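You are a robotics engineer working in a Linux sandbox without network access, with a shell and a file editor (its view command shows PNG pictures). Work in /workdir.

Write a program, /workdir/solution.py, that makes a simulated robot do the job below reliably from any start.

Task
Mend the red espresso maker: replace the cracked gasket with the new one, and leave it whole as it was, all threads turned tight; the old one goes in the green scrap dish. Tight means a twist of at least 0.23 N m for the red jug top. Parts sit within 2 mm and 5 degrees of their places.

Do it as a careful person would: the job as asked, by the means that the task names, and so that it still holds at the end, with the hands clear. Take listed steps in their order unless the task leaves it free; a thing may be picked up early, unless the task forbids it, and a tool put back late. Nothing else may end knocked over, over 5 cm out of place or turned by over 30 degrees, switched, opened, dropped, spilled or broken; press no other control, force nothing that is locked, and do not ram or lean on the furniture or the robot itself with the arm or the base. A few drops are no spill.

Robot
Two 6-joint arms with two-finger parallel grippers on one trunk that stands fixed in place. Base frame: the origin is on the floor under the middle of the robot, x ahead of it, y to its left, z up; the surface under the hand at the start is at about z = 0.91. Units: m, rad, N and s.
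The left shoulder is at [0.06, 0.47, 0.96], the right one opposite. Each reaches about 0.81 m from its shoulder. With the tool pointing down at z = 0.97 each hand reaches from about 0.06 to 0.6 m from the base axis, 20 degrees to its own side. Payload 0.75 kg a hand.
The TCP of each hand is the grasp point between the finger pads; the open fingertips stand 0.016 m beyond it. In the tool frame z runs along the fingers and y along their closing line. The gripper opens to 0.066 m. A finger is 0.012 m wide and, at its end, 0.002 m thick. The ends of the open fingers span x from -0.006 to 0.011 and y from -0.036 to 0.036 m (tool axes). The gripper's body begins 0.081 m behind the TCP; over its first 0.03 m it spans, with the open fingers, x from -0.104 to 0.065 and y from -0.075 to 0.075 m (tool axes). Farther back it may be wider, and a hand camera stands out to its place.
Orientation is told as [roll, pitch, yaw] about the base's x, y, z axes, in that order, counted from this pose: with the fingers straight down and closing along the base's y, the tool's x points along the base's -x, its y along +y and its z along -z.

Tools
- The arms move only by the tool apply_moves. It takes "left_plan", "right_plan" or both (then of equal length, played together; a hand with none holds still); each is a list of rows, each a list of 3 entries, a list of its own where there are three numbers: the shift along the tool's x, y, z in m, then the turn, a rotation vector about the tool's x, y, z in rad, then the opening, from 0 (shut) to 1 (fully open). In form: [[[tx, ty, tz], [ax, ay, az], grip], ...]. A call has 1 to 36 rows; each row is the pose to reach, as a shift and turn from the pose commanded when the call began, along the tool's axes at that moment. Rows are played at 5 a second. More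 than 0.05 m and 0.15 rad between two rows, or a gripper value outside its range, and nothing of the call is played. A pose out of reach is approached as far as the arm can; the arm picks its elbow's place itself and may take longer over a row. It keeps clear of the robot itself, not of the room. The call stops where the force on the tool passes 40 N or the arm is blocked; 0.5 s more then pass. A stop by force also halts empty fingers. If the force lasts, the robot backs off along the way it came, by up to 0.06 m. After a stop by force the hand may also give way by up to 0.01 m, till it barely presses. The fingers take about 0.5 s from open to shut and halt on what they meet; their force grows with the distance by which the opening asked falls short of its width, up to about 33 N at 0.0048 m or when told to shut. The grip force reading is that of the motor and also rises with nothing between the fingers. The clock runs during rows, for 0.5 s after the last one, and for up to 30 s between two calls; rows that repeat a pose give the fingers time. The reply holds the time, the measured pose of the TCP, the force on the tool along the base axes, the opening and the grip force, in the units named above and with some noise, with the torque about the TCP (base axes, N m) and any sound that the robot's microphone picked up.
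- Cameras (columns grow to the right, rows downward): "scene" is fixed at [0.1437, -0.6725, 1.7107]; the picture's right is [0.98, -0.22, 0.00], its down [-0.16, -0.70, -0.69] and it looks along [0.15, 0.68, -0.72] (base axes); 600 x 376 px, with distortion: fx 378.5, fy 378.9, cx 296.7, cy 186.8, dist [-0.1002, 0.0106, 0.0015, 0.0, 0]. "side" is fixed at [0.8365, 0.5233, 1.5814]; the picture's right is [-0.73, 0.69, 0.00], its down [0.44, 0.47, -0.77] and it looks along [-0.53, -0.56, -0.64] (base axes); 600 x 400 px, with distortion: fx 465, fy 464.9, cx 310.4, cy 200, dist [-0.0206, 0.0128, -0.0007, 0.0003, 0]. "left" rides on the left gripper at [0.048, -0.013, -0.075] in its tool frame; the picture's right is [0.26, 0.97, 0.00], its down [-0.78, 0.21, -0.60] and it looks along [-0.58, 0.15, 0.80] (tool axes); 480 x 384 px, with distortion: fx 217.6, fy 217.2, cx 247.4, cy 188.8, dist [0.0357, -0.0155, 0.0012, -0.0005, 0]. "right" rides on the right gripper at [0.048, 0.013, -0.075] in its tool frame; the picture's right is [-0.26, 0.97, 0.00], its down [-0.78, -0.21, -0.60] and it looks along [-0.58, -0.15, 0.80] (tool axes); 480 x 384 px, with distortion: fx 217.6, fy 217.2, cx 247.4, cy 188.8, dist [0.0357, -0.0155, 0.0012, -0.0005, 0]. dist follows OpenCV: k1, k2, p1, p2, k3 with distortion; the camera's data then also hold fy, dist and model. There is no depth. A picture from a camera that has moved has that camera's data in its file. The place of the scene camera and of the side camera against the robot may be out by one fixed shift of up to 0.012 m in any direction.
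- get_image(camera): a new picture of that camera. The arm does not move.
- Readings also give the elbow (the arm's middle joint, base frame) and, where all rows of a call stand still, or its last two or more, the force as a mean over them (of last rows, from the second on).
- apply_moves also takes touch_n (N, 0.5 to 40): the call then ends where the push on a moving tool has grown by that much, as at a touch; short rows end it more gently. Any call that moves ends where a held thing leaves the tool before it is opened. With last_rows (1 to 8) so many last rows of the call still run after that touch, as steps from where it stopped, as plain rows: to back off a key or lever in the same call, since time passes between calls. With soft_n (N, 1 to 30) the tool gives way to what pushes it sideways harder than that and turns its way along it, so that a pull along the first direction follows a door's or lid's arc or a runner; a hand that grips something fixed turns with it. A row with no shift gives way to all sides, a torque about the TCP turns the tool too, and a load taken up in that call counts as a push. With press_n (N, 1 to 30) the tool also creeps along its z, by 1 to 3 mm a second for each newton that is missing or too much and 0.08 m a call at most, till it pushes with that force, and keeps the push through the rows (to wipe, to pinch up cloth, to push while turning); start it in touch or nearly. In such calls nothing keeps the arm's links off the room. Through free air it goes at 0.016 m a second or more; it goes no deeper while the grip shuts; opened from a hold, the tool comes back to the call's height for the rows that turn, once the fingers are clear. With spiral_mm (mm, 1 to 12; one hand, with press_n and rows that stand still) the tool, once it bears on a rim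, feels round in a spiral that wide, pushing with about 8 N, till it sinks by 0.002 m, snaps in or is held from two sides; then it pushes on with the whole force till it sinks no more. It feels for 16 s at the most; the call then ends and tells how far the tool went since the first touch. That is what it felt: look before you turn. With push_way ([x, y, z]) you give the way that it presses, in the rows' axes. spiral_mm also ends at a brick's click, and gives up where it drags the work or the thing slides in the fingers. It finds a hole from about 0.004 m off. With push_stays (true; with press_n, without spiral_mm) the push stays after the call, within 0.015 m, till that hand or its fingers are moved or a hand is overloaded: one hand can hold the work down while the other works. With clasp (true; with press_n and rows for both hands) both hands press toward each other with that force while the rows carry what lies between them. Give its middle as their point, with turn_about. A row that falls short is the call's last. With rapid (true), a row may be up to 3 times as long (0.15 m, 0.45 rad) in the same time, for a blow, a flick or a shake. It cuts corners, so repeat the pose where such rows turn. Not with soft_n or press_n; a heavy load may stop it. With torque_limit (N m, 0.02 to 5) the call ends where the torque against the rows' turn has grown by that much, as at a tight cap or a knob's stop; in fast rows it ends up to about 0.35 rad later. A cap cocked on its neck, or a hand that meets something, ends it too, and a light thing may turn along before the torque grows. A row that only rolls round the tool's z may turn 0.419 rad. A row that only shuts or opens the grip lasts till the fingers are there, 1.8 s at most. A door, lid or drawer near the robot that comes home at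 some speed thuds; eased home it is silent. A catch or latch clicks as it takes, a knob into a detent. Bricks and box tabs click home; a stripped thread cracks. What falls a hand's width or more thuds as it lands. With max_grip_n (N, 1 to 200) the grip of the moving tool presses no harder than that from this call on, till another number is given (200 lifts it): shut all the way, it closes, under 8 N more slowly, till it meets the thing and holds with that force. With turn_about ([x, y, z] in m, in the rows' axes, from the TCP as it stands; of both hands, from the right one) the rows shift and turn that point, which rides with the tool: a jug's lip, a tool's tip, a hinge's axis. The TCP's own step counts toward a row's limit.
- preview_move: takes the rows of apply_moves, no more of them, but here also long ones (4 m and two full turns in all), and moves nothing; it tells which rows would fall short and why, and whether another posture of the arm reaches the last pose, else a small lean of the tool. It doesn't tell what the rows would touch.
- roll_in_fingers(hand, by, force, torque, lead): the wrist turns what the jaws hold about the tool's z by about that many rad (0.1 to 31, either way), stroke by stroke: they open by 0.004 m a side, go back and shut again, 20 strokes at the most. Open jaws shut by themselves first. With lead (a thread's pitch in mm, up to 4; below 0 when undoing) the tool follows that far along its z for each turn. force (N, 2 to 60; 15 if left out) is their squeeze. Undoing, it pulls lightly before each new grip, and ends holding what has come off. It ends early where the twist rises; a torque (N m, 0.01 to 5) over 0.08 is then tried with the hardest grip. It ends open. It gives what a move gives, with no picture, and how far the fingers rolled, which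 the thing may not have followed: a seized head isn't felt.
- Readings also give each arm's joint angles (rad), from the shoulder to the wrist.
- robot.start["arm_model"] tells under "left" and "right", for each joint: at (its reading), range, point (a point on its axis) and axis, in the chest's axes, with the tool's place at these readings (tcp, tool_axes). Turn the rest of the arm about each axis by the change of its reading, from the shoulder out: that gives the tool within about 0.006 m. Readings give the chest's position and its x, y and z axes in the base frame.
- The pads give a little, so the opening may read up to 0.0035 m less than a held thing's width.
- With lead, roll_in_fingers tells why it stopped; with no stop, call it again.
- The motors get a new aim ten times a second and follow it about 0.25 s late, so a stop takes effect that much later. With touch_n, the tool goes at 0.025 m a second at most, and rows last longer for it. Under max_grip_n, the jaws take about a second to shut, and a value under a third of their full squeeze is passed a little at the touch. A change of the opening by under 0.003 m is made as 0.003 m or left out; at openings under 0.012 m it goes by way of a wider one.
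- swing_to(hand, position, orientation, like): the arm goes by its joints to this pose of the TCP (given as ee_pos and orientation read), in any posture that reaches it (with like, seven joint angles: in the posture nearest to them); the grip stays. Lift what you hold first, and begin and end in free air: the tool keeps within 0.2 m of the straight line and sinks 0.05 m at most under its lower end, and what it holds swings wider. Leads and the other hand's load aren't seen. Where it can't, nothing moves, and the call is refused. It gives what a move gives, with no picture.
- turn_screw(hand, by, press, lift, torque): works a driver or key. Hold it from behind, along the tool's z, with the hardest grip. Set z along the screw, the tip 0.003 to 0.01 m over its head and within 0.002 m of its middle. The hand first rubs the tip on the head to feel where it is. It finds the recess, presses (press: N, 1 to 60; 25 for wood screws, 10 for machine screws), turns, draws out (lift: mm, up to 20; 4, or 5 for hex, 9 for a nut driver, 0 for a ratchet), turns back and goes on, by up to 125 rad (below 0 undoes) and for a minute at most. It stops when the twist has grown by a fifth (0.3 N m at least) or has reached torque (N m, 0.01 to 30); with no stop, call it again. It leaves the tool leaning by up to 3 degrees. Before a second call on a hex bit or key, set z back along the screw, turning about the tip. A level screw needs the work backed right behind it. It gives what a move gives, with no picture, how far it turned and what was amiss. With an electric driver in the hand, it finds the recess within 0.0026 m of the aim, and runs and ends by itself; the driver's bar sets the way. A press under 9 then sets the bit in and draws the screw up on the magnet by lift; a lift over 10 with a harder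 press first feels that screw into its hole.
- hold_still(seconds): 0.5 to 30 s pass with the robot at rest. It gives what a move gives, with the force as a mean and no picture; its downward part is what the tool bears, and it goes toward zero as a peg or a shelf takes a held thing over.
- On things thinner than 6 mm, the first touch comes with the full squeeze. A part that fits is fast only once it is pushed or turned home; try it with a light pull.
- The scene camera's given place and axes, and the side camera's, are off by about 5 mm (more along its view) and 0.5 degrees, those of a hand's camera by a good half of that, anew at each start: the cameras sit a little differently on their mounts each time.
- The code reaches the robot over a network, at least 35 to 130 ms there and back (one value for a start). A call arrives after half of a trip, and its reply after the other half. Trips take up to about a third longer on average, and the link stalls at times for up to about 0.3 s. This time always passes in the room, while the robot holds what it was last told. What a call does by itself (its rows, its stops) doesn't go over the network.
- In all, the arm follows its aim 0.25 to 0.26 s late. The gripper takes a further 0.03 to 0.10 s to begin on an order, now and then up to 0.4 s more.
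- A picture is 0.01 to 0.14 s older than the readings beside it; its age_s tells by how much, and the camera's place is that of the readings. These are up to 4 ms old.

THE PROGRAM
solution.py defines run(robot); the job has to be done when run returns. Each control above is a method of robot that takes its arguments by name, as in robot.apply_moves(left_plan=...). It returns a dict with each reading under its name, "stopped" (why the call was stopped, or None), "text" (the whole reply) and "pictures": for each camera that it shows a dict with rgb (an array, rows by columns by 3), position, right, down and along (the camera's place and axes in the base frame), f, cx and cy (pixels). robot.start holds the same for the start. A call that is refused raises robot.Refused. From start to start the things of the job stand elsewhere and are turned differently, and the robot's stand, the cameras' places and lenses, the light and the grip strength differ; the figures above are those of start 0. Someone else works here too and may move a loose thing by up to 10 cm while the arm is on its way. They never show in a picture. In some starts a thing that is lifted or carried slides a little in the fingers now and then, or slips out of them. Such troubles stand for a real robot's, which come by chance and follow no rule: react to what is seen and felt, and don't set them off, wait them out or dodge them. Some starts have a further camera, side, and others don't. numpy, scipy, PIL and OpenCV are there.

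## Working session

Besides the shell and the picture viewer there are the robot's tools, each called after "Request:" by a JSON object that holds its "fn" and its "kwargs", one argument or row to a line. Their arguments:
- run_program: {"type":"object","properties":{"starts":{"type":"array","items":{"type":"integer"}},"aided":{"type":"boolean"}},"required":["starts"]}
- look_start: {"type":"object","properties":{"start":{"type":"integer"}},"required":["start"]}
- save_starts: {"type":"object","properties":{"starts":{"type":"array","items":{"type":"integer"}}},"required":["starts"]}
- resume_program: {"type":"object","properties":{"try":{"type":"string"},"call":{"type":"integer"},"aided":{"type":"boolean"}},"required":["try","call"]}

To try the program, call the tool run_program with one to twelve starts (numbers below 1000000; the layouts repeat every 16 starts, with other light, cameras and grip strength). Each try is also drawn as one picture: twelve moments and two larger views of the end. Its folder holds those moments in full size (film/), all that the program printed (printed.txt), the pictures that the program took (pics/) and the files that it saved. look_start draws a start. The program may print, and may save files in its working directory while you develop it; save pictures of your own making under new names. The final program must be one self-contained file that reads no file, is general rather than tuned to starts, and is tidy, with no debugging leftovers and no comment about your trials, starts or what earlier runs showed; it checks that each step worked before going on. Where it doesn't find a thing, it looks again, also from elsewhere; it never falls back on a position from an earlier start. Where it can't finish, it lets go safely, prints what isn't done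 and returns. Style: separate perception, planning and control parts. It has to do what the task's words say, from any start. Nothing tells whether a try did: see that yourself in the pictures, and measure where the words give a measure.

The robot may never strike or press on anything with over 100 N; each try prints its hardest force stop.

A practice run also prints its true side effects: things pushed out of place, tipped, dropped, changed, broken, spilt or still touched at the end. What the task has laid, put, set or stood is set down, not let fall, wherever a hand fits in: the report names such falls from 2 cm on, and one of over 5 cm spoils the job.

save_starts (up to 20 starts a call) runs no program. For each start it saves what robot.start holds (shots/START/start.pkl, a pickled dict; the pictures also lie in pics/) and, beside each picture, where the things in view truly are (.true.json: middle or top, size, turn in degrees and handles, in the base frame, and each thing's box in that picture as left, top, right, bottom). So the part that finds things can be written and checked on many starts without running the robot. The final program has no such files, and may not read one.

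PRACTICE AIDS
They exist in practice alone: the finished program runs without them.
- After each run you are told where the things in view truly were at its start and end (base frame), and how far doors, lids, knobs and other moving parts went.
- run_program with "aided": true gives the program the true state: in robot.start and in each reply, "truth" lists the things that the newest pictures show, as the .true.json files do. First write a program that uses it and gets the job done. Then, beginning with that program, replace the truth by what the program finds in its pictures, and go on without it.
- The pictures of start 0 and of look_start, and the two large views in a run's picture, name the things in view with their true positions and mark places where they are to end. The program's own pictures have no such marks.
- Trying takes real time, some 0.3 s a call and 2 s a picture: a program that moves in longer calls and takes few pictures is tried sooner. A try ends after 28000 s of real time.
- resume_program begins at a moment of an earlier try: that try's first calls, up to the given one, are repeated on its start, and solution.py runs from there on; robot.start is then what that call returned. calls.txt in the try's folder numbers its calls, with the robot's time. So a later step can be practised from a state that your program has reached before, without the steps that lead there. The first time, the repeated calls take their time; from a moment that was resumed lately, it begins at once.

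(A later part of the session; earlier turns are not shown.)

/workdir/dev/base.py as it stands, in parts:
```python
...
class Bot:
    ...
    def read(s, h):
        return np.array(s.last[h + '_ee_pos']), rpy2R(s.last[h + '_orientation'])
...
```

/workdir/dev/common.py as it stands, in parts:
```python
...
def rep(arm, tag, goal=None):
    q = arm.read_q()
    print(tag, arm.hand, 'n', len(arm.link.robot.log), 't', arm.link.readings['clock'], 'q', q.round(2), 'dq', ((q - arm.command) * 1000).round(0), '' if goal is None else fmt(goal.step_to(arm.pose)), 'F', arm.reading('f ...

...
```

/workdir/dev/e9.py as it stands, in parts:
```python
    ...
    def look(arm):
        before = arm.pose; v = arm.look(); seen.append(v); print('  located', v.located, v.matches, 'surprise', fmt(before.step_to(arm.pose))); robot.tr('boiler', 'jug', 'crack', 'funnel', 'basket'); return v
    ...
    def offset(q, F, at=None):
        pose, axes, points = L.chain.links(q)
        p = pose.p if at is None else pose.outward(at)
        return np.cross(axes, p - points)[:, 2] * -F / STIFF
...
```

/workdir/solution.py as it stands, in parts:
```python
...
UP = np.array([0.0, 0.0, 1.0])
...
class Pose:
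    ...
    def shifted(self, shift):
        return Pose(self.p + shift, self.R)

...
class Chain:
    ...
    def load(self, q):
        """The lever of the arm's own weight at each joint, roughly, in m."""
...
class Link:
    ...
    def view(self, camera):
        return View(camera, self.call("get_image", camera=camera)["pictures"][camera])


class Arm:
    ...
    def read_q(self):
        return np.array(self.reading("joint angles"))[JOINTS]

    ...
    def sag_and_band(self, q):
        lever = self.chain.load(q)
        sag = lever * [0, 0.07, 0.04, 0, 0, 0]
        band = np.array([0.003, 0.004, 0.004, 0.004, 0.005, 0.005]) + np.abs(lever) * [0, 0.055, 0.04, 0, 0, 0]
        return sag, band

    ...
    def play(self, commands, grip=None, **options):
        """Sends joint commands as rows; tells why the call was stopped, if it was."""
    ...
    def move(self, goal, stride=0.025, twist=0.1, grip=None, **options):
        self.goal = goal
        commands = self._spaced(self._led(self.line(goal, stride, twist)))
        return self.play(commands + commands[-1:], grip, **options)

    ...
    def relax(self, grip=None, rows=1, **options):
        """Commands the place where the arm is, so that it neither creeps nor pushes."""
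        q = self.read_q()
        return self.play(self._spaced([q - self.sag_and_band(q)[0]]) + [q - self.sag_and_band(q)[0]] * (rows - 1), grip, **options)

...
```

```bash
cd /workdir; cat dev/hook.py dev/common.py dev/e9.py dev/lib.py dev/views.py dev/show.sh dev/mont.py
```

```text
import pickle, time
np.set_printoptions(suppress=True, linewidth=200, precision=4)
class Logged:
    def __init__(s, robot):
        s.r = robot; s.start = robot.start; s.Refused = robot.Refused; s.log = []; s.truth = robot.start.get('truth')
    def __getattr__(s, name):
        def f(**k):
            r = getattr(s.r, name)(**k); s.log.append((name, k, r))
            if r.get('truth'): s.truth = r['truth']
            return r
        return f
    def dump(s, extra=None):
        pickle.dump((s.start, s.log), open('log.pkl', 'wb'))
        if extra is not None: pickle.dump(extra, open('extra.pkl', 'wb'))
    def tr(s, *names):
        for t in s.truth or []:
            if any(n in t['name'] for n in names or ('boiler', 'gasket', 'jug', 'funnel', 'basket', 'filter', 'plate')):
                print('      truth', t['name'], t.get('centre'), t.get('yaw'), t.get('tilt'), t.get('foot_top_z'), t.get('size'))
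def fmt(step): return '%s mm %s deg' % ((step[:3] * 1000).round(1), np.degrees(step[3:]).round(2))
def fpose(P): return '%s tilt %.1f yaw %.1f' % ((P.p * 1000).round(1), math.degrees(P.tilt), math.degrees(P.yaw))
def run(robot):
    robot = Logged(robot); seen = []
    try: explore(robot, seen)
    finally: robot.dump([(v.camera, v.pose.p, v.pose.R, v.located) for v in seen])

def rep(arm, tag, goal=None):
    q = arm.read_q()
    print(tag, arm.hand, 'n', len(arm.link.robot.log), 't', arm.link.readings['clock'], 'q', q.round(2), 'dq', ((q - arm.command) * 1000).round(0), '' if goal is None else fmt(goal.step_to(arm.pose)), 'F', arm.reading('force'), 'T', arm.reading('torque'), 'o', arm.opening, arm.reading('grasp_force'), arm.link.readings['stopped'])

def survey(robot, seen):
    link = Link(robot); cm = CounterMap()
    arms = {h: Arm(link, h, cm) for h in HANDS}
    L, R = arms['left'], arms['right']
    scene = View('scene', robot.start['pictures']['scene']); cm.add(scene); seen.append(scene)
    jug = spot_jug(scene); print('jug', fpose(jug))
    views = {h: [] for h in HANDS}
    for arm, places in ((L, [(0.33, 0.38, 1.15, -0.3), (0.34, 0.20, 1.15, -0.7)]), (R, [(0.32, -0.25, 1.15, 0.7), (0.30, -0.08, 1.15, 1.0)])):
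        for x, y, z, yaw in places:
            goal = Pose([x, y, z], tool_axes(0, 0, yaw))
            arm.swing(arm.q_for(goal)[0]); rep(arm, 'swing', goal)
            v = arm.look(); seen.append(v); print('  located', v.located, v.matches, fmt(v.told.step_to(v.pose)))
            views[arm.hand].append(v)
            if v.located: cm.add(v)
        arm.mount = fit_mount(arm.nominal_mount, views[arm.hand]); print('mount', fmt(arm.nominal_mount.step_to(arm.mount)))
        for v in views[arm.hand]: v.mount = arm.mount
    cm.adjust()
    vs = [v for v in cm.views if v.camera in HANDS]
    jug, size, share = fit_edges(vs, jug, [.03, .03, 0, 0, 0, 0], jug_edges, (25, 15, 8, 4, 3), True); print('jug', fpose(jug), size, share)
    cm.rescale(jug.p, 1 / size)
    jug = handle_yaw(vs, jug); print('jug', fpose(jug))
    for arm in arms.values():
        arm.forget()
        for v in views[arm.hand]: arm.learn(v)
        print('errors', np.degrees(arm.errors[:6]).round(2), (arm.errors[6:] * 1000).round(1))
    return link, cm, L, R, jug


STIFF = np.array([125, 280, 250, 95, 90, 11.0])
def explore(robot, seen):
    link, cm, L, R, jug = survey(robot, seen)
    def look(arm):
        before = arm.pose; v = arm.look(); seen.append(v); print('  located', v.located, v.matches, 'surprise', fmt(before.step_to(arm.pose))); robot.tr('boiler', 'jug', 'crack', 'funnel', 'basket'); return v
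    az = bearing(jug.p - R.chain.shoulder) - 0.35
    Rh = tool_axes(0, -math.radians(90 - 22), az)
    def hold_pose(jug, back, up=0.0):
        return Pose(jug.p + UP * (0.036 + up) - heading(az) * back - Rh @ [0.0045, 0, 0.0165], Rh)
    q0 = R.q_for(hold_pose(jug, 0.10, 0.1), np.array([1.2, 0.1, 1.8, -1.2, 0.5, 1.2]))
    q1 = R.q_for(hold_pose(jug, 0.10, 0.1), np.array([1.2, 0.1, 1.8, 1.2, 0.5, -1.2]))
    print(q0, q1)
    R.swing(min((q0[0], q1[0]), key=lambda q: abs(q[3])))
    R.move(hold_pose(jug, 0.06, 0.0)); rep(R, 'low', R.goal); v = look(R)
    R.move(hold_pose(jug, 0.035, 0.0), 0.01); rep(R, 'near', R.goal); print(R.settle(R.goal)); rep(R, 'near', R.goal); v = look(R)
    for back in (0.015, 0.003):
        R.move(hold_pose(jug, back, 0.0), 0.005); rep(R, 'in', R.goal); print(R.settle(R.goal)); rep(R, 'in', R.goal); v = look(R)
    R.relax(); R.relax(0.0, 4); rep(R, 'shut', R.goal); v = look(R)
    def offset(q, F, at=None):
        pose, axes, points = L.chain.links(q)
        p = pose.p if at is None else pose.outward(at)
        return np.cross(axes, p - points)[:, 2] * -F / STIFF
    def spanner(angle, roll=0.0, up=0.0):
        return jug @ Pose([0, 0, 0], turn(UP * angle)) @ Pose([0.0265, 0.0142, 0.1315 + up], tool_axes(0, 0, math.radians(39.2 + 180) - roll))
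    L.move(spanner(0, 0.15, 0.06)); rep(L, 'above', L.goal); v = look(L)
    jug, size, share = fit_edges([v], jug, [.01, .01, 0, 0, 0, 0], jug_edges, (15, 8, 4, 3)); jug = handle_yaw([v], jug); print('jug', fpose(jug), size, share)
    L.move(spanner(0, 0.15, 0.022), 0.01); L.settle(L.goal); v = look(L)
    L.move(spanner(0, 0.15), 0.005); L.settle(L.goal); rep(L, 'in', L.goal); v = look(L)
    L.move(spanner(0), twist=0.04); rep(L, 'contact', L.goal); v = look(L)
    a = 0
    for k in range(14):
        step = 0.03 if k < 8 else 0.1
        path = [L.q_for(spanner(a + step * s))[0] for s in (0.33, 0.66, 1)]
        a += step
        cs = L._led(path)
        L.play(cs + cs[-1:] * 2); rep(L, 'crank', spanner(a))
        v = look(L)
    L.move(spanner(a, 0.15), twist=0.05); L.move(spanner(a, 0.15, 0.06), 0.01); look(R)
    R.relax(1.0, 3); R.move(hold_pose(jug, 0.10, 0.02), 0.015); look(R)
    az = bearing(jug.p - L.chain.shoulder)
    sgn = np.sign(L.chain.links(L.read_q())[1][5][2])
    def roll(by, step, **k):
        n = int(abs(by) / step + 0.5); c = L.command.copy()
        why = L.play([c + [0, 0, 0, 0, 0, sgn * by * (i + 1) / n] for i in range(n)], **k)
        rep(L, 'roll %s %s' % (by, k))
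        return why
    L.move(Pose(jug.p + UP * 0.195, tool_axes(0, 0, az - 1)))
    for stroke in range(3):
        Rt = tool_axes(0, 0, az - 2.7)
        if stroke: roll(-5.4, 0.4)
        L.move(Pose(jug.p + UP * 0.19, Rt)); v = look(L)
        jug, size, share = fit_edges([v], jug, [.01, .01, 0.0, 0, 0, 0], jug_edges, (15, 8, 4, 3)); print('jug', fpose(jug), size, share)
        t = {t['name']: t for t in robot.truth}; jug.p[2] = t['red jug top']['foot_top_z'][0] - 0.049
        goal = Pose(jug.p + UP * KNOB_HEIGHT - Rt @ [0.001, 0, 0.007], Rt)
        L.move(goal, 0.01, grip=0.5); print(L.settle(goal)); rep(L, 'settled', goal)
        L.relax(); L.relax(0.0, 3); rep(L, 'shut', goal)
        for k in range(9):
            roll(0.6, 0.12); v = look(L)
        p = L.pose
        L.move(p.shifted(UP * 0.012), 0.003); rep(L, 'pull', L.goal); look(L); look(R)
        t = {t['name']: t for t in robot.truth}
        if t['two-cup boiler']['foot_top_z'][0] < 0.913:
            L.move(p.shifted(UP * 0.05), 0.005); look(L); look(R); seen.append(link.view('side')); robot.tr()
            return
        L.move(p, 0.003); L.relax(0.5, 3); L.move(p.shifted(UP * 0.03))
import glob
for f in sorted(glob.glob('/workdir/src/*.py')) + ['/workdir/dev/hook.py']:
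    exec(compile(open(f).read(), f, 'exec'))
exec(open('/workdir/dev/lib.py').read())
def load(run):
    d = sorted(glob.glob('/workdir/runs/%s*' % run))[-1]
    start, log = pickle.load(open(d + '/log.pkl', 'rb'))
    extra = pickle.load(open(d + '/extra.pkl', 'rb'))
    pics = [('scene', start['pictures']['scene'], start, start.get('truth'))]
    last = start
    for n, k, r in log:
        if n == 'get_image': pics.append((k['camera'], r['pictures'][k['camera']], last, r.get('truth')))
        elif 'left_ee_pos' in r: last = r
    views = []
    for (cam, pic, rd, tr), e in zip(pics, extra):
        v = View(cam, pic); v.pose = Pose(e[1], e[2]); v.located = e[3]; v.truth = tr; v.readings = rd
        if cam in HANDS: v.opening = rd[cam + '_opening']
        views.append(v)
    return views
def draw(v, sets, scale=3, crop=None, gamma=0.7):
    im = (255 * (v.rgb / 255.) ** gamma).astype(np.uint8)
    im = cv2.resize(im, None, fx=scale, fy=scale, interpolation=cv2.INTER_CUBIC)
    for pts, col in sets:
        for u in v.project(np.asarray(pts).reshape(-1, 3)):
            if abs(u).max() < 5000: cv2.circle(im, tuple(((u + 0.5) * scale - 0.5).round().astype(int).tolist()), 1, col, -1)
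    if crop is not None:
        c = ((v.project(crop[0]) + 0.5) * scale).astype(int); h = crop[1]
        im = cv2.copyMakeBorder(im, 2 * h, 2 * h, 2 * h, 2 * h, cv2.BORDER_CONSTANT)[c[1] + h:c[1] + 3 * h, c[0] + h:c[0] + 3 * h]
    return im
def sheet(ims, cols, out='/workdir/pics/m.png'):
    h = max(i.shape[0] for i in ims); w = max(i.shape[1] for i in ims)
    M = np.zeros((h * ((len(ims) + cols - 1) // cols), w * cols, 3), np.uint8)
    for k, i in enumerate(ims): M[k // cols * h:k // cols * h + i.shape[0], k % cols * w:k % cols * w + i.shape[1]] = i
    cv2.imwrite(out, M[..., ::-1])
#!/bin/bash
# show.sh RUN [from-pattern]
d=$(ls -d /workdir/runs/$1* | tail -1)
sed -n "/${2:-.}/,\$p" $d/printed.txt | grep -v '^  located True' | cut -c1-${3:-230} | sed 's/ \[0.9[0-9]*, [0-9.]*\] \[0.*//'
import sys
from PIL import Image, ImageDraw
def mont(files, out, cols=3, scale=1.0):
    ims=[Image.open(f).convert('RGB') for f in files]
    w=int(max(i.size[0] for i in ims)*scale); h=int(max(i.size[1] for i in ims)*scale)
    rows=(len(ims)+cols-1)//cols
    M=Image.new('RGB',(w*cols,h*rows))
    for k,(f,i) in enumerate(zip(files,ims)):
        i=i.resize((int(i.size[0]*scale),int(i.size[1]*scale)),Image.BICUBIC)
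        ImageDraw.Draw(i).text((4,4),f.split('/')[-1],fill=(255,255,0))
        M.paste(i,((k%cols)*w,(k//cols)*h))
    M.save(out)
if __name__=='__main__':
    mont(sys.argv[3:], '/workdir/pics/m.png', int(sys.argv[1]), float(sys.argv[2]))
```

```bash
cd /workdir; bash dev/show.sh 010 'roll' 200 | grep -E "roll|truth|pull" | head -120; cat runs/010*/calls.txt | tail -5; cat dev/e6.py
```

```text
roll 0.6 {} left n 100 t 115.9 q [ 0.79  0.43  0.92  0.11  1.8  -2.12] dq [ 0. 24.  6.  0.  0. -5.]  F [-1.2, 2.7, 1.1] T [-0.1, -0.14, 0.0] o 0.0151 32.9 None
      truth two-cup boiler [0.378, 0.117, 0.939] -99.0 0
      truth red jug top [0.372, 0.126, 1.014] -54.0 0
roll 0.6 {} left n 102 t 117.9 q [ 0.79  0.43  0.92  0.11  1.79 -1.52] dq [  0.  24.   6.  -2.  -2. -10.]  F [0.4, -0.7, 1.8] T [0.13, 0.08, -0.04] o 0.0151 33.5 None
      truth two-cup boiler [0.378, 0.117, 0.939] -88.0 0
      truth red jug top [0.368, 0.121, 1.014] -20.0 0
roll 0.6 {} left n 104 t 119.9 q [ 0.79  0.43  0.92  0.11  1.8  -0.92] dq [  0.  24.   6.  -2.   0. -10.]  F [-1.2, 0.8, -0.5] T [-0.07, 0.07, -0.05] o 0.0151 33.3 None
      truth two-cup boiler [0.378, 0.118, 0.939] -53.0 0
      truth red jug top [0.367, 0.115, 1.014] 15.0 0
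roll 0.6 {} left n 106 t 122.0 q [ 0.79  0.43  0.92  0.11  1.8  -0.32] dq [ 0. 24.  6. -2.  0. -9.]  F [0.9, -0.6, 0.1] T [0.0, 0.13, -0.04] o 0.0151 33.3 None
      truth two-cup boiler [0.377, 0.117, 0.939] -19.0 0
      truth red jug top [0.37, 0.109, 1.014] 49.0 0
roll 0.6 {} left n 108 t 124.2 q [0.79 0.43 0.92 0.11 1.8  0.28] dq [ 0. 24.  6. -2.  2. -9.]  F [-2.1, 2.6, 0.1] T [-0.01, -0.02, -0.02] o 0.0151 32.6 None
      truth two-cup boiler [0.377, 0.117, 0.939] 16.0 0
      truth red jug top [0.375, 0.106, 1.014] 84.0 0
roll 0.6 {} left n 110 t 126.3 q [0.79 0.43 0.92 0.11 1.8  0.88] dq [-2. 24.  4. -2.  2. -8.]  F [2.4, -2.7, 0.9] T [0.2, 0.17, -0.12] o 0.0151 32.9 None
      truth two-cup boiler [0.378, 0.117, 0.939] 50.0 0
      truth red jug top [0.383, 0.107, 1.014] 118.0 0
roll 0.6 {} left n 112 t 128.4 q [0.79 0.43 0.92 0.11 1.79 1.48] dq [ -2.  24.   6.  -4.  -2. -11.]  F [3.6, -2.6, 5.9] T [0.1, 0.04, -0.08] o 0.0151 33.4 None
      truth two-cup boiler [0.378, 0.117, 0.939] 52.0 0
      truth red jug top [0.388, 0.112, 1.014] 152.0 0
roll 0.6 {} left n 114 t 130.5 q [0.79 0.42 0.92 0.11 1.79 2.08] dq [  0.  22.   6.  -2.  -2. -11.]  F [0.8, 0.1, 2.5] T [0.07, -0.03, -0.08] o 0.0151 33.4 None
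      truth two-cup boiler [0.378, 0.116, 0.939] 52.0 0
      truth red jug top [0.389, 0.118, 1.014] -174.0 0
roll 0.6 {} left n 116 t 132.5 q [0.79 0.42 0.92 0.11 1.79 2.68] dq [ 0. 22.  6. -2. -2. -9.]  F [0.8, -1.4, 2.6] T [-0.07, -0.28, -0.05] o 0.0151 33.2 None
      truth two-cup boiler [0.378, 0.116, 0.939] 54.0 0
      truth red jug top [0.386, 0.124, 1.015] -139.0 0
pull left n 118 t 134.7 q [0.79 0.44 0.87 0.11 1.83 2.68] dq [ -0.   2.  34.   0. -16.   4.] [ 0.3 -0.3 -4.7] mm [0.21 0.2  0.24] deg F [-7.8, 8.4, -9.1] T [-0.12, -0.11, 0.01] o 0.0151 33.1 None
      truth two-cup boiler [0.378, 0.116, 0.946] 54.0 0
      truth red jug top [0.387, 0.123, 1.022] -139.0 0
      truth two-cup boiler [0.378, 0.116, 0.946] 54.0 0
      truth red jug top [0.387, 0.123, 1.022] -139.0 0
roll -5.4 {} left n 124 t 142.7 q [ 0.79  0.48  0.73  0.11  1.94 -2.71] dq [-1. 14.  9. -1. -0. 13.]  F [-4.2, 4.8, -5.1] T [-0.06, -0.05, -0.03] o 0.0332 0.0 None
      truth two-cup boiler [0.377, 0.117, 0.939] 54.0 0
      truth red jug top [0.386, 0.125, 1.015] -139.0 0
roll 0.6 {} left n 140 t 157.5 q [ 0.79  0.42  0.92  0.11  1.79 -2.12] dq [  0.  24.   8.   0.   0. -11.]  F [5.4, -5.8, 5.5] T [0.21, 0.06, -0.02] o 0.0151 33.7 None
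      truth two-cup boiler [0.376, 0.115, 0.939] 87.0 1
      truth red jug top [0.379, 0.126, 1.015] -105.0 1
roll 0.6 {} left n 142 t 159.5 q [ 0.79  0.42  0.92  0.11  1.79 -1.52] dq [ 0. 24. 10. -2. -2. -8.]  F [2.3, -2.5, -0.5] T [0.0, -0.01, 0.02] o 0.0151 32.6 None
      truth two-cup boiler [0.378, 0.115, 0.939] 122.0 0
      truth red jug top [0.374, 0.126, 1.015] -71.0 0
roll 0.6 {} left n 144 t 161.5 q [ 0.79  0.42  0.92  0.11  1.79 -0.92] dq [ 0. 24. 10. -2. -2. -8.]  F [-0.9, 1.3, 0.6] T [-0.04, -0.16, -0.02] o 0.0151 33.5 None
      truth two-cup boiler [0.378, 0.115, 0.939] 156.0 0
      truth red jug top [0.368, 0.121, 1.015] -37.0 0
roll 0.6 {} left n 146 t 163.5 q [ 0.79  0.42  0.92  0.11  1.79 -0.32] dq [ 0. 24. 10. -2. -2. -9.]  F [3.6, -3.3, -0.5] T [0.14, 0.07, -0.1] o 0.0151 32.9 None
      truth two-cup boiler [0.379, 0.115, 0.939] -169.0 0
      truth red jug top [0.367, 0.116, 1.015] -2.0 0
roll 0.6 {} left n 148 t 165.7 q [0.79 0.42 0.92 0.11 1.78 0.28] dq [ 0. 24. 10. -4. -4. -6.]  F [-1.6, 2.1, -0.5] T [0.01, -0.19, 0.05] o 0.0151 32.6 None
      truth two-cup boiler [0.379, 0.116, 0.939] -135.0 0
      truth red jug top [0.37, 0.109, 1.015] 32.0 0
roll 0.6 {} left n 150 t 167.7 q [0.79 0.42 0.92 0.11 1.78 0.88] dq [ -2.  24.  10.  -6.  -4. -10.]  F [4.7, -4.5, 2.8] T [0.14, -0.07, -0.06] o 0.0151 32.7 None
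      truth two-cup boiler [0.379, 0.116, 0.939] -102.0 0
      truth red jug top [0.375, 0.106, 1.015] 66.0 0
roll 0.6 {} left n 152 t 169.8 q [0.79 0.42 0.93 0.11 1.78 1.48] dq [ -2.  22.  12.  -2.  -4. -10.]  F [3.5, -4.2, 5.1] T [0.16, 0.04, -0.05] o 0.0151 32.5 None
      truth two-cup boiler [0.378, 0.117, 0.939] -82.0 0
      truth red jug top [0.381, 0.105, 1.015] 100.0 0
roll 0.6 {} left n 154 t 171.9 q [0.79 0.42 0.93 0.11 1.78 2.08] dq [  0.  22.  12.  -4.  -4. -13.]  F [5.6, -5.6, 7.0] T [0.14, -0.11, -0.07] o 0.0151 32.7 None
      truth two-cup boiler [0.378, 0.117, 0.939] -58.0 0
      truth red jug top [0.387, 0.109, 1.015] 134.0 0
roll 0.6 {} left n 156 t 173.9 q [0.79 0.41 0.93 0.11 1.78 2.68] dq [-2. 21. 14. -4. -5. -9.]  F [7.9, -7.0, 8.2] T [0.22, 0.11, -0.08] o 0.0151 32.8 None
      truth two-cup boiler [0.378, 0.117, 0.939] -51.0 0
      truth red jug top [0.389, 0.115, 1.015] 169.0 0
pull left n 158 t 176.1 q [0.79 0.43 0.87 0.11 1.83 2.68] dq [ 2.  4. 26.  0. -9.  2.] [-0.4 -1.  -3.5] mm [0.25 0.24 0.01] deg F [-8.3, 7.5, -9.3] T [-0.17, -0.04, -0.01] o 0.0151 33.0 None
      truth two-cup boiler [0.377, 0.118, 0.947] -51.0 0
      truth red jug top [0.389, 0.115, 1.024] 169.0 0
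      truth two-cup boiler [0.378, 0.118, 0.947] -51.0 0
      truth red jug top [0.389, 0.115, 1.024] 169.0 0
roll -5.4 {} left n 164 t 184.2 q [ 0.79  0.48  0.73  0.11  1.92 -2.7 ] dq [-1. 12. 11.  0. -5. 12.]  F [3.9, -3.9, 4.5] T [0.07, 0.12, -0.01] o 0.0332 0.1 None
      truth two-cup boiler [0.377, 0.119, 0.939] -51.0 0
      truth red jug top [0.389, 0.117, 1.015] 169.0 0
roll 0.6 {} left n 173 t 193.4 q [ 0.79  0.42  0.94  0.11  1.79 -2.13] dq [  0.  22.   8.  -2.  -2. -10.]  F [-1.4, 2.3, 0.0] T [-0.01, -0.15, -0.06] o 0.0151 32.9 None
      truth two-cup boiler [0.377, 0.119, 0.939] -50.0 0
      truth red jug top [0.388, 0.124, 1.016] -157.0 0
roll 0.6 {} left n 175 t 195.3 q [ 0.79  0.42  0.94  0.11  1.79 -1.53] dq [  0.  22.   8.  -2.  -3. -11.]  F [-0.3, 0.7, -0.7] T [-0.12, -0.24, -0.06] o 0.0151 32.7 None
      truth two-cup boiler [0.377, 0.12, 0.939] -31.0 0
      truth red jug top [0.384, 0.13, 1.016] -123.0 0
roll 0.6 {} left n 177 t 197.3 q [ 0.79  0.41  0.94  0.11  1.79 -0.93] dq [  0.  21.  11.  -2.  -5. -13.]  F [1.8, -0.7, 1.5] T [0.0, -0.11, -0.08] o 0.0151 33.1 None
      truth two-cup boiler [0.377, 0.12, 0.939] -28.0 0
      truth red jug top [0.377, 0.132, 1.016] -89.0 0
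roll 0.6 {} left n 179 t 199.6 q [ 0.79  0.41  0.94  0.11  1.79 -0.32] dq [ 0. 19. 10. -2. -5. -9.]  F [-1.9, 2.0, 0.2] T [0.0, -0.14, -0.06] o 0.0151 33.5 None
      truth two-cup boiler [0.377, 0.12, 0.939] -24.0 0
      truth red jug top [0.37, 0.13, 1.017] -54.0 0
roll 0.6 {} left n 181 t 201.8 q [0.79 0.41 0.94 0.11 1.79 0.28] dq [ 0. 21. 10. -4.  0. -8.]  F [-5.9, 5.3, -1.7] T [-0.08, -0.1, 0.04] o 0.0151 33.1 None
      truth two-cup boiler [0.376, 0.121, 0.939] 10.0 0
      truth red jug top [0.366, 0.125, 1.017] -20.0 0
roll 0.6 {} left n 183 t 203.8 q [0.78 0.41 0.94 0.11 1.79 0.87] dq [ -2.  21.  10.  -2.  -3. -15.]  F [-1.3, 1.3, 0.1] T [-0.06, -0.06, 0.01] o 0.0151 32.7 None
      truth two-cup boiler [0.378, 0.12, 0.939] 44.0 0
      truth red jug top [0.366, 0.118, 1.017] 14.0 0
roll 0.6 {} left n 185 t 205.9 q [0.78 0.41 0.94 0.11 1.79 1.48] dq [-3. 21. 10.  0. -2. -7.]  F [0.5, 0.3, 0.7] T [-0.05, 0.1, -0.03] o 0.0151 33.4 None
      truth two-cup boiler [0.377, 0.12, 0.939] 78.0 0
      truth red jug top [0.369, 0.111, 1.017] 49.0 0
roll 0.6 {} left n 187 t 208.0 q [0.78 0.41 0.94 0.11 1.8  2.08] dq [-2. 21.  8.  0.  2. -5.]  F [-5.0, 4.0, -5.5] T [-0.17, -0.13, -0.01] o 0.0151 33.0 None
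      truth two-cup boiler [0.377, 0.121, 0.939] 113.0 0
      truth red jug top [0.375, 0.109, 1.017] 83.0 0
roll 0.6 {} left n 189 t 210.1 q [0.78 0.41 0.94 0.11 1.79 2.68] dq [-2. 21.  8. -2. -2. -5.]  F [2.1, -0.7, -0.1] T [0.13, -0.04, -0.08] o 0.0151 32.8 None
      truth two-cup boiler [0.378, 0.12, 0.939] 137.0 0
      truth red jug top [0.383, 0.109, 1.017] 117.0 0
pull left n 191 t 212.2 q [0.78 0.44 0.87 0.11 1.84 2.68] dq [-0. 12. 13.  0. -3.  2.] [ 1.1 -1.2 -3.3] mm [0.29 0.27 0.12] deg F [-8.7, 8.8, -9.5] T [-0.08, -0.11, 0.0] o 0.0151 33.2 None
      truth two-cup boiler [0.378, 0.12, 0.947] 137.0 0
      truth red jug top [0.384, 0.109, 1.025] 118.0 0
      truth two-cup boiler [0.378, 0.12, 0.947] 137.0 0
      truth red jug top [0.384, 0.109, 1.025] 118.0 0
192 212.3 s get_image
193 212.7 s get_image
194 214.5 s apply_moves
195 215.7 s apply_moves
196 216.9 s apply_moves

STIFF = np.array([125, 280, 250, 95, 90, 11.0])
def explore(robot, seen):
    link, cm, L, R, jug = survey(robot, seen)
    def look(arm):
        before = arm.pose; v = arm.look(); seen.append(v); print('  located', v.located, v.matches, 'surprise', fmt(before.step_to(arm.pose))); robot.tr('boiler', 'jug', 'crack', 'funnel', 'basket'); return v
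    az = bearing(jug.p - R.chain.shoulder) - 0.35
    Rh = tool_axes(0, -math.radians(90 - 22), az)
    def hold_pose(jug, back, up=0.0):
        return Pose(jug.p + UP * (0.036 + up) - heading(az) * back - Rh @ [0.0045, 0, 0.0165], Rh)
    q0 = R.q_for(hold_pose(jug, 0.10, 0.1), np.array([1.2, 0.1, 1.8, -1.2, 0.5, 1.2]))
    q1 = R.q_for(hold_pose(jug, 0.10, 0.1), np.array([1.2, 0.1, 1.8, 1.2, 0.5, -1.2]))
    print(q0, q1)
    R.swing(min((q0[0], q1[0]), key=lambda q: abs(q[3])))
    R.move(hold_pose(jug, 0.06, 0.0)); rep(R, 'low', R.goal); v = look(R)
    R.move(hold_pose(jug, 0.035, 0.0), 0.01); rep(R, 'near', R.goal); print(R.settle(R.goal)); rep(R, 'near', R.goal); v = look(R)
    for back in (0.015, 0.003):
        R.move(hold_pose(jug, back, 0.0), 0.005); rep(R, 'in', R.goal); print(R.settle(R.goal)); rep(R, 'in', R.goal); v = look(R)
    R.relax(); R.relax(0.0, 4); rep(R, 'shut', R.goal); v = look(R)
    az = bearing(jug.p - L.chain.shoulder)
    Rt = tool_axes(0, 0, az - 1.0)
    goal = Pose(jug.p + UP * (KNOB_HEIGHT + 0.04), Rt)
    L.move(goal); rep(L, 'above', goal); v = look(L)
    jug, size, share = fit_edges([v], jug, [.01, .01, 0, 0, 0, 0], jug_edges, (15, 8, 4, 3)); print('jug', fpose(jug), size, share)
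    goal = Pose(jug.p + UP * 0.156, Rt)
    L.move(goal, 0.01, grip=0.060 / 0.066); rep(L, 'at', goal)
    print(L.settle(goal)); rep(L, 'settled', goal); v = look(L); rep(L, 'seen', goal)
    goal = Pose(jug.p + UP * 0.149, Rt)
    L.move(goal, 0.002); rep(L, 'touch', goal)
    q = L.q_for(goal)[0]
    def pressed(q, F):
        return q - L.sag_and_band(q)[0] + L.chain.jacobian(q)[1][2] * -F / STIFF
    for F in (10, 18, 25):
        L.play([pressed(q, F)] * 4); rep(L, 'press %d' % F, goal); print('   mean', link.readings.get('left_mean force'))
    v = look(L)
    sgn = np.sign(L.chain.links(L.read_q())[1][5][2])
    for k in range(24):
        c = L.command + [0, 0, 0, 0, 0, sgn * (0.02 if k < 6 else 0.08)]
        L.play([L.command + (c - L.command) * s for s in (0.33, 0.66, 1, 1, 1)]); rep(L, 'turn', goal); print('   mean', link.readings.get('left_mean force'))
        if k % 3 == 2: v = look(L)
    look(R)
```

View /workdir/start0/pics/000_side.png

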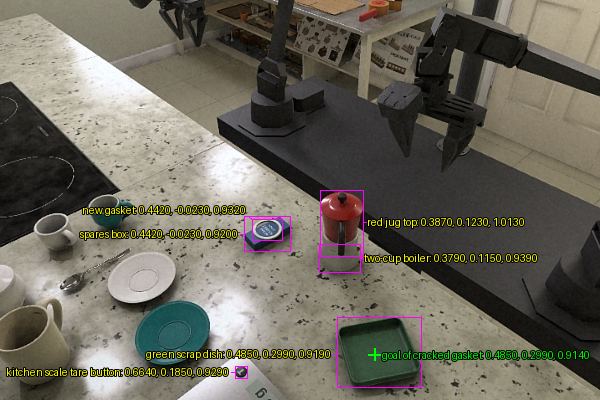

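```bash
cd /workdir; sed -n 78,102p runs/010*/calls.txt; bash dev/show.sh 010 'crank' 160 | grep -v truth | sed -n 12,24p; ls runs/010*; tail -20 runs/010*/printed.txt | cut -c1-250
```

```text
78 88.7 s apply_moves
79 90.9 s apply_moves
80 91.0 s get_image
81 92.5 s apply_moves
82 94.7 s apply_moves
83 94.8 s get_image
84 97.8 s apply_moves
85 102.2 s apply_moves
86 102.3 s get_image
87 104.1 s apply_moves
88 104.9 s apply_moves
89 105.7 s apply_moves
90 106.5 s apply_moves
91 107.2 s apply_moves
92 108.0 s apply_moves
93 108.8 s apply_moves
94 109.7 s apply_moves
95 110.7 s apply_moves
96 111.5 s apply_moves
97 112.3 s apply_moves
98 113.1 s apply_moves
99 114.3 s apply_moves
100 115.9 s apply_moves
101 116.0 s get_image
102 117.9 s apply_moves
crank left n 72 t 82.2 q [ 0.76  0.3   1.23  0.11  1.62 -0.27] dq [-3. 36. 10. -2. -2. -8.] [-1.2  1.7 -0.5] mm [ 0.04 -0.09 -0.19] deg F [7.8, -7.9, 2.9] T [0.
crank left n 74 t 84.5 q [ 0.77  0.3   1.23  0.11  1.62 -0.16] dq [-5. 34.  9.  0. -4. -8.] [-0.7  2.1 -0.1] mm [-0.15  0.04  0.01] deg F [8.2, -7.0, 3.5] T [0.
crank left n 76 t 86.7 q [ 0.78  0.3   1.22  0.11  1.64 -0.06] dq [ -6.  31.  -4.  -0.   8. -17.] [0.1 2.4 2.9] mm [ 0.08 -0.12 -0.5 ] deg F [4.8, -4.2, 3.8] T 
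jug [379.1 125.6 910. ] tilt 0.0 yaw 44.0 1.0000000014117467 0.8333333333333334
False
settled left n 97 t 112.3 q [ 0.79  0.43  0.93  0.11  1.8  -2.71] dq [ 0. 48.  8.  0.  2.  0.] [-0.1 -0.4  0.1] mm [0.07 0.14 0.02] deg F [0.4, 0.5, -3.0] T [-0
shut left n 99 t 114.3 q [ 0.79  0.43  0.92  0.11  1.8  -2.71] dq [ 0. 24.  6.  0.  0.  0.] [-0.5 -0.8  1.6] mm [-0.02 -0.1  -0.07] deg F [-2.0, 1.3, -0.2] T [0
roll 0.6 {} left n 100 t 115.9 q [ 0.79  0.43  0.92  0.11  1.8  -2.12] dq [ 0. 24.  6.  0.  0. -5.]  F [-1.2, 2.7, 1.1] T [-0.1, -0.14, 0.0] o 0.0151 32.9 None
roll 0.6 {} left n 102 t 117.9 q [ 0.79  0.43  0.92  0.11  1.79 -1.52] dq [  0.  24.   6.  -2.  -2. -10.]  F [0.4, -0.7, 1.8] T [0.13, 0.08, -0.04] o 0.0151 33.
roll 0.6 {} left n 104 t 119.9 q [ 0.79  0.43  0.92  0.11  1.8  -0.92] dq [  0.  24.   6.  -2.   0. -10.]  F [-1.2, 0.8, -0.5] T [-0.07, 0.07, -0.05] o 0.0151 3
roll 0.6 {} left n 106 t 122.0 q [ 0.79  0.43  0.92  0.11  1.8  -0.32] dq [ 0. 24.  6. -2.  0. -9.]  F [0.9, -0.6, 0.1] T [0.0, 0.13, -0.04] o 0.0151 33.3 None
roll 0.6 {} left n 108 t 124.2 q [0.79 0.43 0.92 0.11 1.8  0.28] dq [ 0. 24.  6. -2.  2. -9.]  F [-2.1, 2.6, 0.1] T [-0.01, -0.02, -0.02] o 0.0151 32.6 None
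roll 0.6 {} left n 110 t 126.3 q [0.79 0.43 0.92 0.11 1.8  0.88] dq [-2. 24.  4. -2.  2. -8.]  F [2.4, -2.7, 0.9] T [0.2, 0.17, -0.12] o 0.0151 32.9 None
calls.txt
extra.pkl
film
film.png
log.pkl
pics
printed.txt
solution.py
      truth red jug top [0.366, 0.118, 1.017] 14.0 0 [0.963, 1.07] [0.117, 0.074, 0.107]
roll 0.6 {} left n 185 t 205.9 q [0.78 0.41 0.94 0.11 1.79 1.48] dq [-3. 21. 10.  0. -2. -7.]  F [0.5, 0.3, 0.7] T [-0.05, 0.1, -0.03] o 0.0151 33.4 None
  located True 433 surprise [-0.9 -0.1  0.2] mm [ 0.02  0.04 -0.05] deg
      truth two-cup boiler [0.377, 0.12, 0.939] 78.0 0 [0.91, 0.968] [0.077, 0.077, 0.058]
      truth red jug top [0.369, 0.111, 1.017] 49.0 0 [0.963, 1.07] [0.117, 0.074, 0.107]
roll 0.6 {} left n 187 t 208.0 q [0.78 0.41 0.94 0.11 1.8  2.08] dq [-2. 21.  8.  0.  2. -5.]  F [-5.0, 4.0, -5.5] T [-0.17, -0.13, -0.01] o 0.0151 33.0 None
  located True 353 surprise [-0.1  0.4 -0.5] mm [0.1  0.01 0.06] deg
      truth two-cup boiler [0.377, 0.121, 0.939] 113.0 0 [0.91, 0.968] [0.077, 0.077, 0.058]
      truth red jug top [0.375, 0.109, 1.017] 83.0 0 [0.963, 1.07] [0.117, 0.074, 0.107]
roll 0.6 {} left n 189 t 210.1 q [0.78 0.41 0.94 0.11 1.79 2.68] dq [-2. 21.  8. -2. -2. -5.]  F [2.1, -0.7, -0.1] T [0.13, -0.04, -0.08] o 0.0151 32.8 None
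  located True 137 surprise [-1.  -0.3 -0.2] mm [ 0.09  0.09 -0.13] deg
      truth two-cup boiler [0.378, 0.12, 0.939] 137.0 0 [0.91, 0.968] [0.077, 0.077, 0.058]
      truth red jug top [0.383, 0.109, 1.017] 117.0 0 [0.963, 1.07] [0.117, 0.074, 0.107]
pull left n 191 t 212.2 q [0.78 0.44 0.87 0.11 1.84 2.68] dq [-0. 12. 13.  0. -3.  2.] [ 1.1 -1.2 -3.3] mm [0.29 0.27 0.12] deg F [-8.7, 8.8, -9.5] T [-0.08, -0.11, 0.0] o 0.0151 33.2 None
  located True 136 surprise [ 0.4  0.1 -0.3] mm [ 0.05  0.04 -0.02] deg
      truth two-cup boiler [0.378, 0.12, 0.947] 137.0 0 [0.918, 0.977] [0.077, 0.077, 0.058]
      truth red jug top [0.384, 0.109, 1.025] 118.0 0 [0.971, 1.079] [0.117, 0.074, 0.107]
  located True 215 surprise [-0.  -0.   0.1] mm [-0.01 -0.04 -0.  ] deg
      truth two-cup boiler [0.378, 0.12, 0.947] 137.0 0 [0.918, 0.977] [0.077, 0.077, 0.058]
      truth red jug top [0.384, 0.109, 1.025] 118.0 0 [0.971, 1.079] [0.117, 0.074, 0.107]
```

```bash
cd /workdir; cat > dev/hook.py <<'EOF'

import pickle, time, glob
np.set_printoptions(suppress=True, linewidth=200, precision=4)
class Logged:
    def __init__(s, robot, resume=None):
        s.r = robot; s.start = robot.start; s.Refused = robot.Refused; s.log = []; s.old = []
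        if resume:
            s.start, log = pickle.load(open(sorted(glob.glob('/workdir/runs/%s*' % resume[0]))[0] + '/log.pkl', 'rb'))
            s.old = log[:resume[1]]
        s.truth = s.start.get('truth')
    @property
    def replaying(s): return len(s.log) < len(s.old)
    def __getattr__(s, name):
        def f(**k):
            if s.replaying:
                n, k0, r = s.old[len(s.log)]
                assert n == name and k0.get('camera') == k.get('camera'), ('replay differs', len(s.log), n, name)
                if len(s.log) == len(s.old) - 1: print('=== RESUMED')
            else:
                r = getattr(s.r, name)(**k)
            s.log.append((name, k, r))
            if r.get('truth'): s.truth = r['truth']
            return r
        return f
    def dump(s, extra=None):
        pickle.dump((s.start, s.log), open('log.pkl', 'wb'))
        if extra is not None: pickle.dump(extra, open('extra.pkl', 'wb'))
    def tr(s, *names):
        for t in s.truth or []:
            if any(n in t['name'] for n in names or ('boiler', 'gasket', 'jug', 'funnel', 'basket', 'filter', 'plate')):
                print('      truth', t['name'], t.get('centre'), t.get('yaw'), t.get('tilt'), t.get('foot_top_z'), t.get('size'))
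def fmt(step): return '%s mm %s deg' % ((step[:3] * 1000).round(1), np.degrees(step[3:]).round(2))
def fpose(P): return '%s tilt %.1f yaw %.1f' % ((P.p * 1000).round(1), math.degrees(P.tilt), math.degrees(P.yaw))
EOF
sed -i 's/robot = Logged(robot); seen/robot = Logged(robot, globals().get("RESUME")); seen/' dev/common.py
python - <<'EOF'
s=open('/workdir/dev/e9.py').read()
i=s.index("        L.relax(); L.relax(0.0, 3); rep(L, 'shut', goal)")
s=s[:i]+'''        L.relax(); L.relax(0.0, 3); rep(L, 'shut', goal)
        q = L.read_q(); base = q - L.sag_and_band(q)[0]
        L.play([base + offset(q, 12)] * 2); rep(L, 'press', goal)
        for k in range(3):
            c = L.command.copy()
            L.play([c + [0, 0, 0, 0, 0, sgn * 1.8 * (i + 1) / 10] - offset(q, 2.0) * (i + 1) / 10 for i in range(10)]); rep(L, 'roll'); v = look(L)
        p = L.pose
        L.move(p.shifted(UP * 0.012), 0.003); rep(L, 'pull', L.goal); look(L); look(R)
        t = {t['name']: t for t in robot.truth}
        if t['two-cup boiler']['foot_top_z'][0] < 0.913:
            L.move(p.shifted(UP * 0.03), 0.005); look(L); look(R); seen.append(link.view('side')); robot.tr()
            L.move(p.shifted(UP * 0.08), 0.005); look(L); look(R); seen.append(link.view('side')); robot.tr()
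            return
        L.move(p, 0.003); L.relax(0.5, 3); L.move(p.shifted(UP * 0.03))
'''
s=s.replace('for stroke in range(3)','for stroke in range(5)')
open('/workdir/dev/e10.py','w').write("RESUME = ('010', 99)\n"+s)
EOF
cat src/*.py dev/hook.py dev/common.py dev/e10.py > solution.py
```

```text
(no output)
```

Request:
{"fn": "resume_program", "kwargs": {
  "try": "010_start0",
  "call": 99,
  "aided": true
}}

```text
start 0: the program crashed; ended at 177 s after 35 calls; force stops 0; side effects: sp top is still touched; picture: runs/011_start0/film.png
truly, at the start (base frame, m): two-cup boiler middle [0.379, 0.115, 0.939], turned -136.0 degrees; new gasket middle [0.442, -0.023, 0.932], turned -96.0 degrees; red jug top middle [0.387, 0.123, 1.013], turned -136.0 degrees; scrap top [0.485, 0.299, 0.914], turned 148.0 degrees; green scrap dish middle [0.485, 0.299, 0.919], turned 148.0 degrees; spares box middle [0.442, -0.023, 0.92], turned -96.0 degrees; kitchen scale tare button middle [0.664, 0.185, 0.929], slid to -0.0 (shut 0.0, open 0.002)
truly, at the end (base frame, m): two-cup boiler middle [0.378, 0.118, 0.939], turned -127.0 degrees; two-cup funnel middle [0.378, 0.117, 0.944], turned -127.0 degrees; new gasket middle [0.442, -0.023, 0.932], turned -96.0 degrees; filter plate middle [0.379, 0.117, 0.974], turned -127.0 degrees; red jug top middle [0.39, 0.114, 1.047], turned 168.0 degrees; cracked gasket middle [0.379, 0.117, 0.971], turned -127.0 degrees; scrap top [0.485, 0.299, 0.914], turned 148.0 degrees; spares box middle [0.442, -0.023, 0.92], turned -96.0 degrees; green scrap dish middle [0.485, 0.299, 0.919], turned 148.0 degrees; kitchen scale tare button middle [0.664, 0.185, 0.929], slid to -0.0 (shut 0.0, open 0.002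); top cutlery unit drawer middle [0.54, -0.148, 0.78], slid to 0.0 (shut 0.0, open 0.475); saucer middle [0.7, 0.05, 0.918], turned -90.0 degrees; pantry cupboard drawer middle [0.54, 0.285, 0.781], slid to 0.0 (shut 0.0, open 0.475); saucer middle [0.68, -0.09, 0.918], turned -90.0 degrees; kitchen scale middle [0.75, 0.24, 0.919], turned -90.0 degrees
truly, parts that move: kitchen scale tare button slides from 0 (shut) to 2 (open) mm: -0 at the start, -0 to -0 on the way, -0 at the end; pantry cupboard drawer slides from 0 (shut) to 475 (open) mm: 0 at the start, 0 to 0 on the way, 0 at the end; top cutlery unit drawer slides from 0 (shut) to 475 (open) mm: 0 at the start, 0 to 0 on the way, 0 at the end; second cutlery unit drawer slides from 0 (shut) to 475 (open) mm: 0 at the start, 0 to 0 on the way, 0 at the end
 0.053]
      truth red jug top [0.39, 0.114, 1.029] 168.0 0 [0.975, 1.083] [0.117, 0.074, 0.107]
      truth cracked gasket [0.379, 0.117, 0.971] -127.0 0 [0.969, 0.973] [0.057, 0.057, 0.004]
  located True 187 surprise [-0.2 -0.1  0.7] mm [-0.07 -0.11 -0.03] deg
      truth two-cup boiler [0.378, 0.118, 0.939] -127.0 0 [0.91, 0.968] [0.077, 0.077, 0.058]
      truth two-cup funnel [0.378, 0.117, 0.944] -127.0 0 [0.918, 0.971] [0.054, 0.054, 0.053]
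      truth red jug top [0.39, 0.114, 1.047] 168.0 0 [0.994, 1.101] [0.117, 0.074, 0.107]
      truth cracked gasket [0.379, 0.117, 0.971] -127.0 0 [0.969, 0.973] [0.057, 0.057, 0.004]
  located True 231 surprise [ 0.  0. -1.] mm [-0.1   0.01 -0.02] deg
      truth two-cup boiler [0.378, 0.118, 0.939] -127.0 0 [0.91, 0.968] [0.077, 0.077, 0.058]
      truth two-cup funnel [0.378, 0.117, 0.944] -127.0 0 [0.918, 0.971] [0.054, 0.054, 0.053]
      truth red jug top [0.39, 0.114, 1.047] 168.0 0 [0.994, 1.101] [0.117, 0.074, 0.107]
      truth cracked gasket [0.379, 0.117, 0.971] -127.0 0 [0.969, 0.973] [0.057, 0.057, 0.004]
      truth two-cup boiler [0.378, 0.118, 0.939] -127.0 0 [0.91, 0.968] [0.077, 0.077, 0.058]
      truth two-cup funnel [0.378, 0.117, 0.944] -127.0 0 [0.918, 0.971] [0.054, 0.054, 0.053]
      truth new gasket [0.442, -0.023, 0.932] -96.0 0 [0.93, 0.933] [0.057, 0.057, 0.004]
      truth filter plate [0.379, 0.117, 0.974] -127.0 0 [0.971, 0.977] [0.056, 0.056, 0.005]
      truth red jug top [0.39, 0.114, 1.047] 168.0 0 [0.994, 1.101] [0.117, 0.074, 0.107]
      truth cracked gasket [0.379, 0.117, 0.971] -127.0 0 [0.969, 0.973] [0.057, 0.057, 0.004]
Traceback (most recent call last):
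  File "solution.py", line 834, in run
    try: explore(robot, seen)
         ~~~~~~~^^^^^^^^^^^^^
  File "solution.py", line 936, in explore
    L.move(p.shifted(UP * 0.08), 0.005); look(L); look(R); seen.append(link.view('side')); robot.tr()
    ~~~~~~^^^^^^^^^^^^^^^^^^^^^^^^^^^^^
  File "solution.py", line 764, in move
    commands = self._spaced(self._led(self.line(goal, stride, twist)))
                                      ~~~~~~~~~^^^^^^^^^^^^^^^^^^^^^
  File "solution.py", line 758, in line
    raise Trouble(f"the {self.hand} arm does not reach")
<run_path>.Trouble: the left arm does not reach
```

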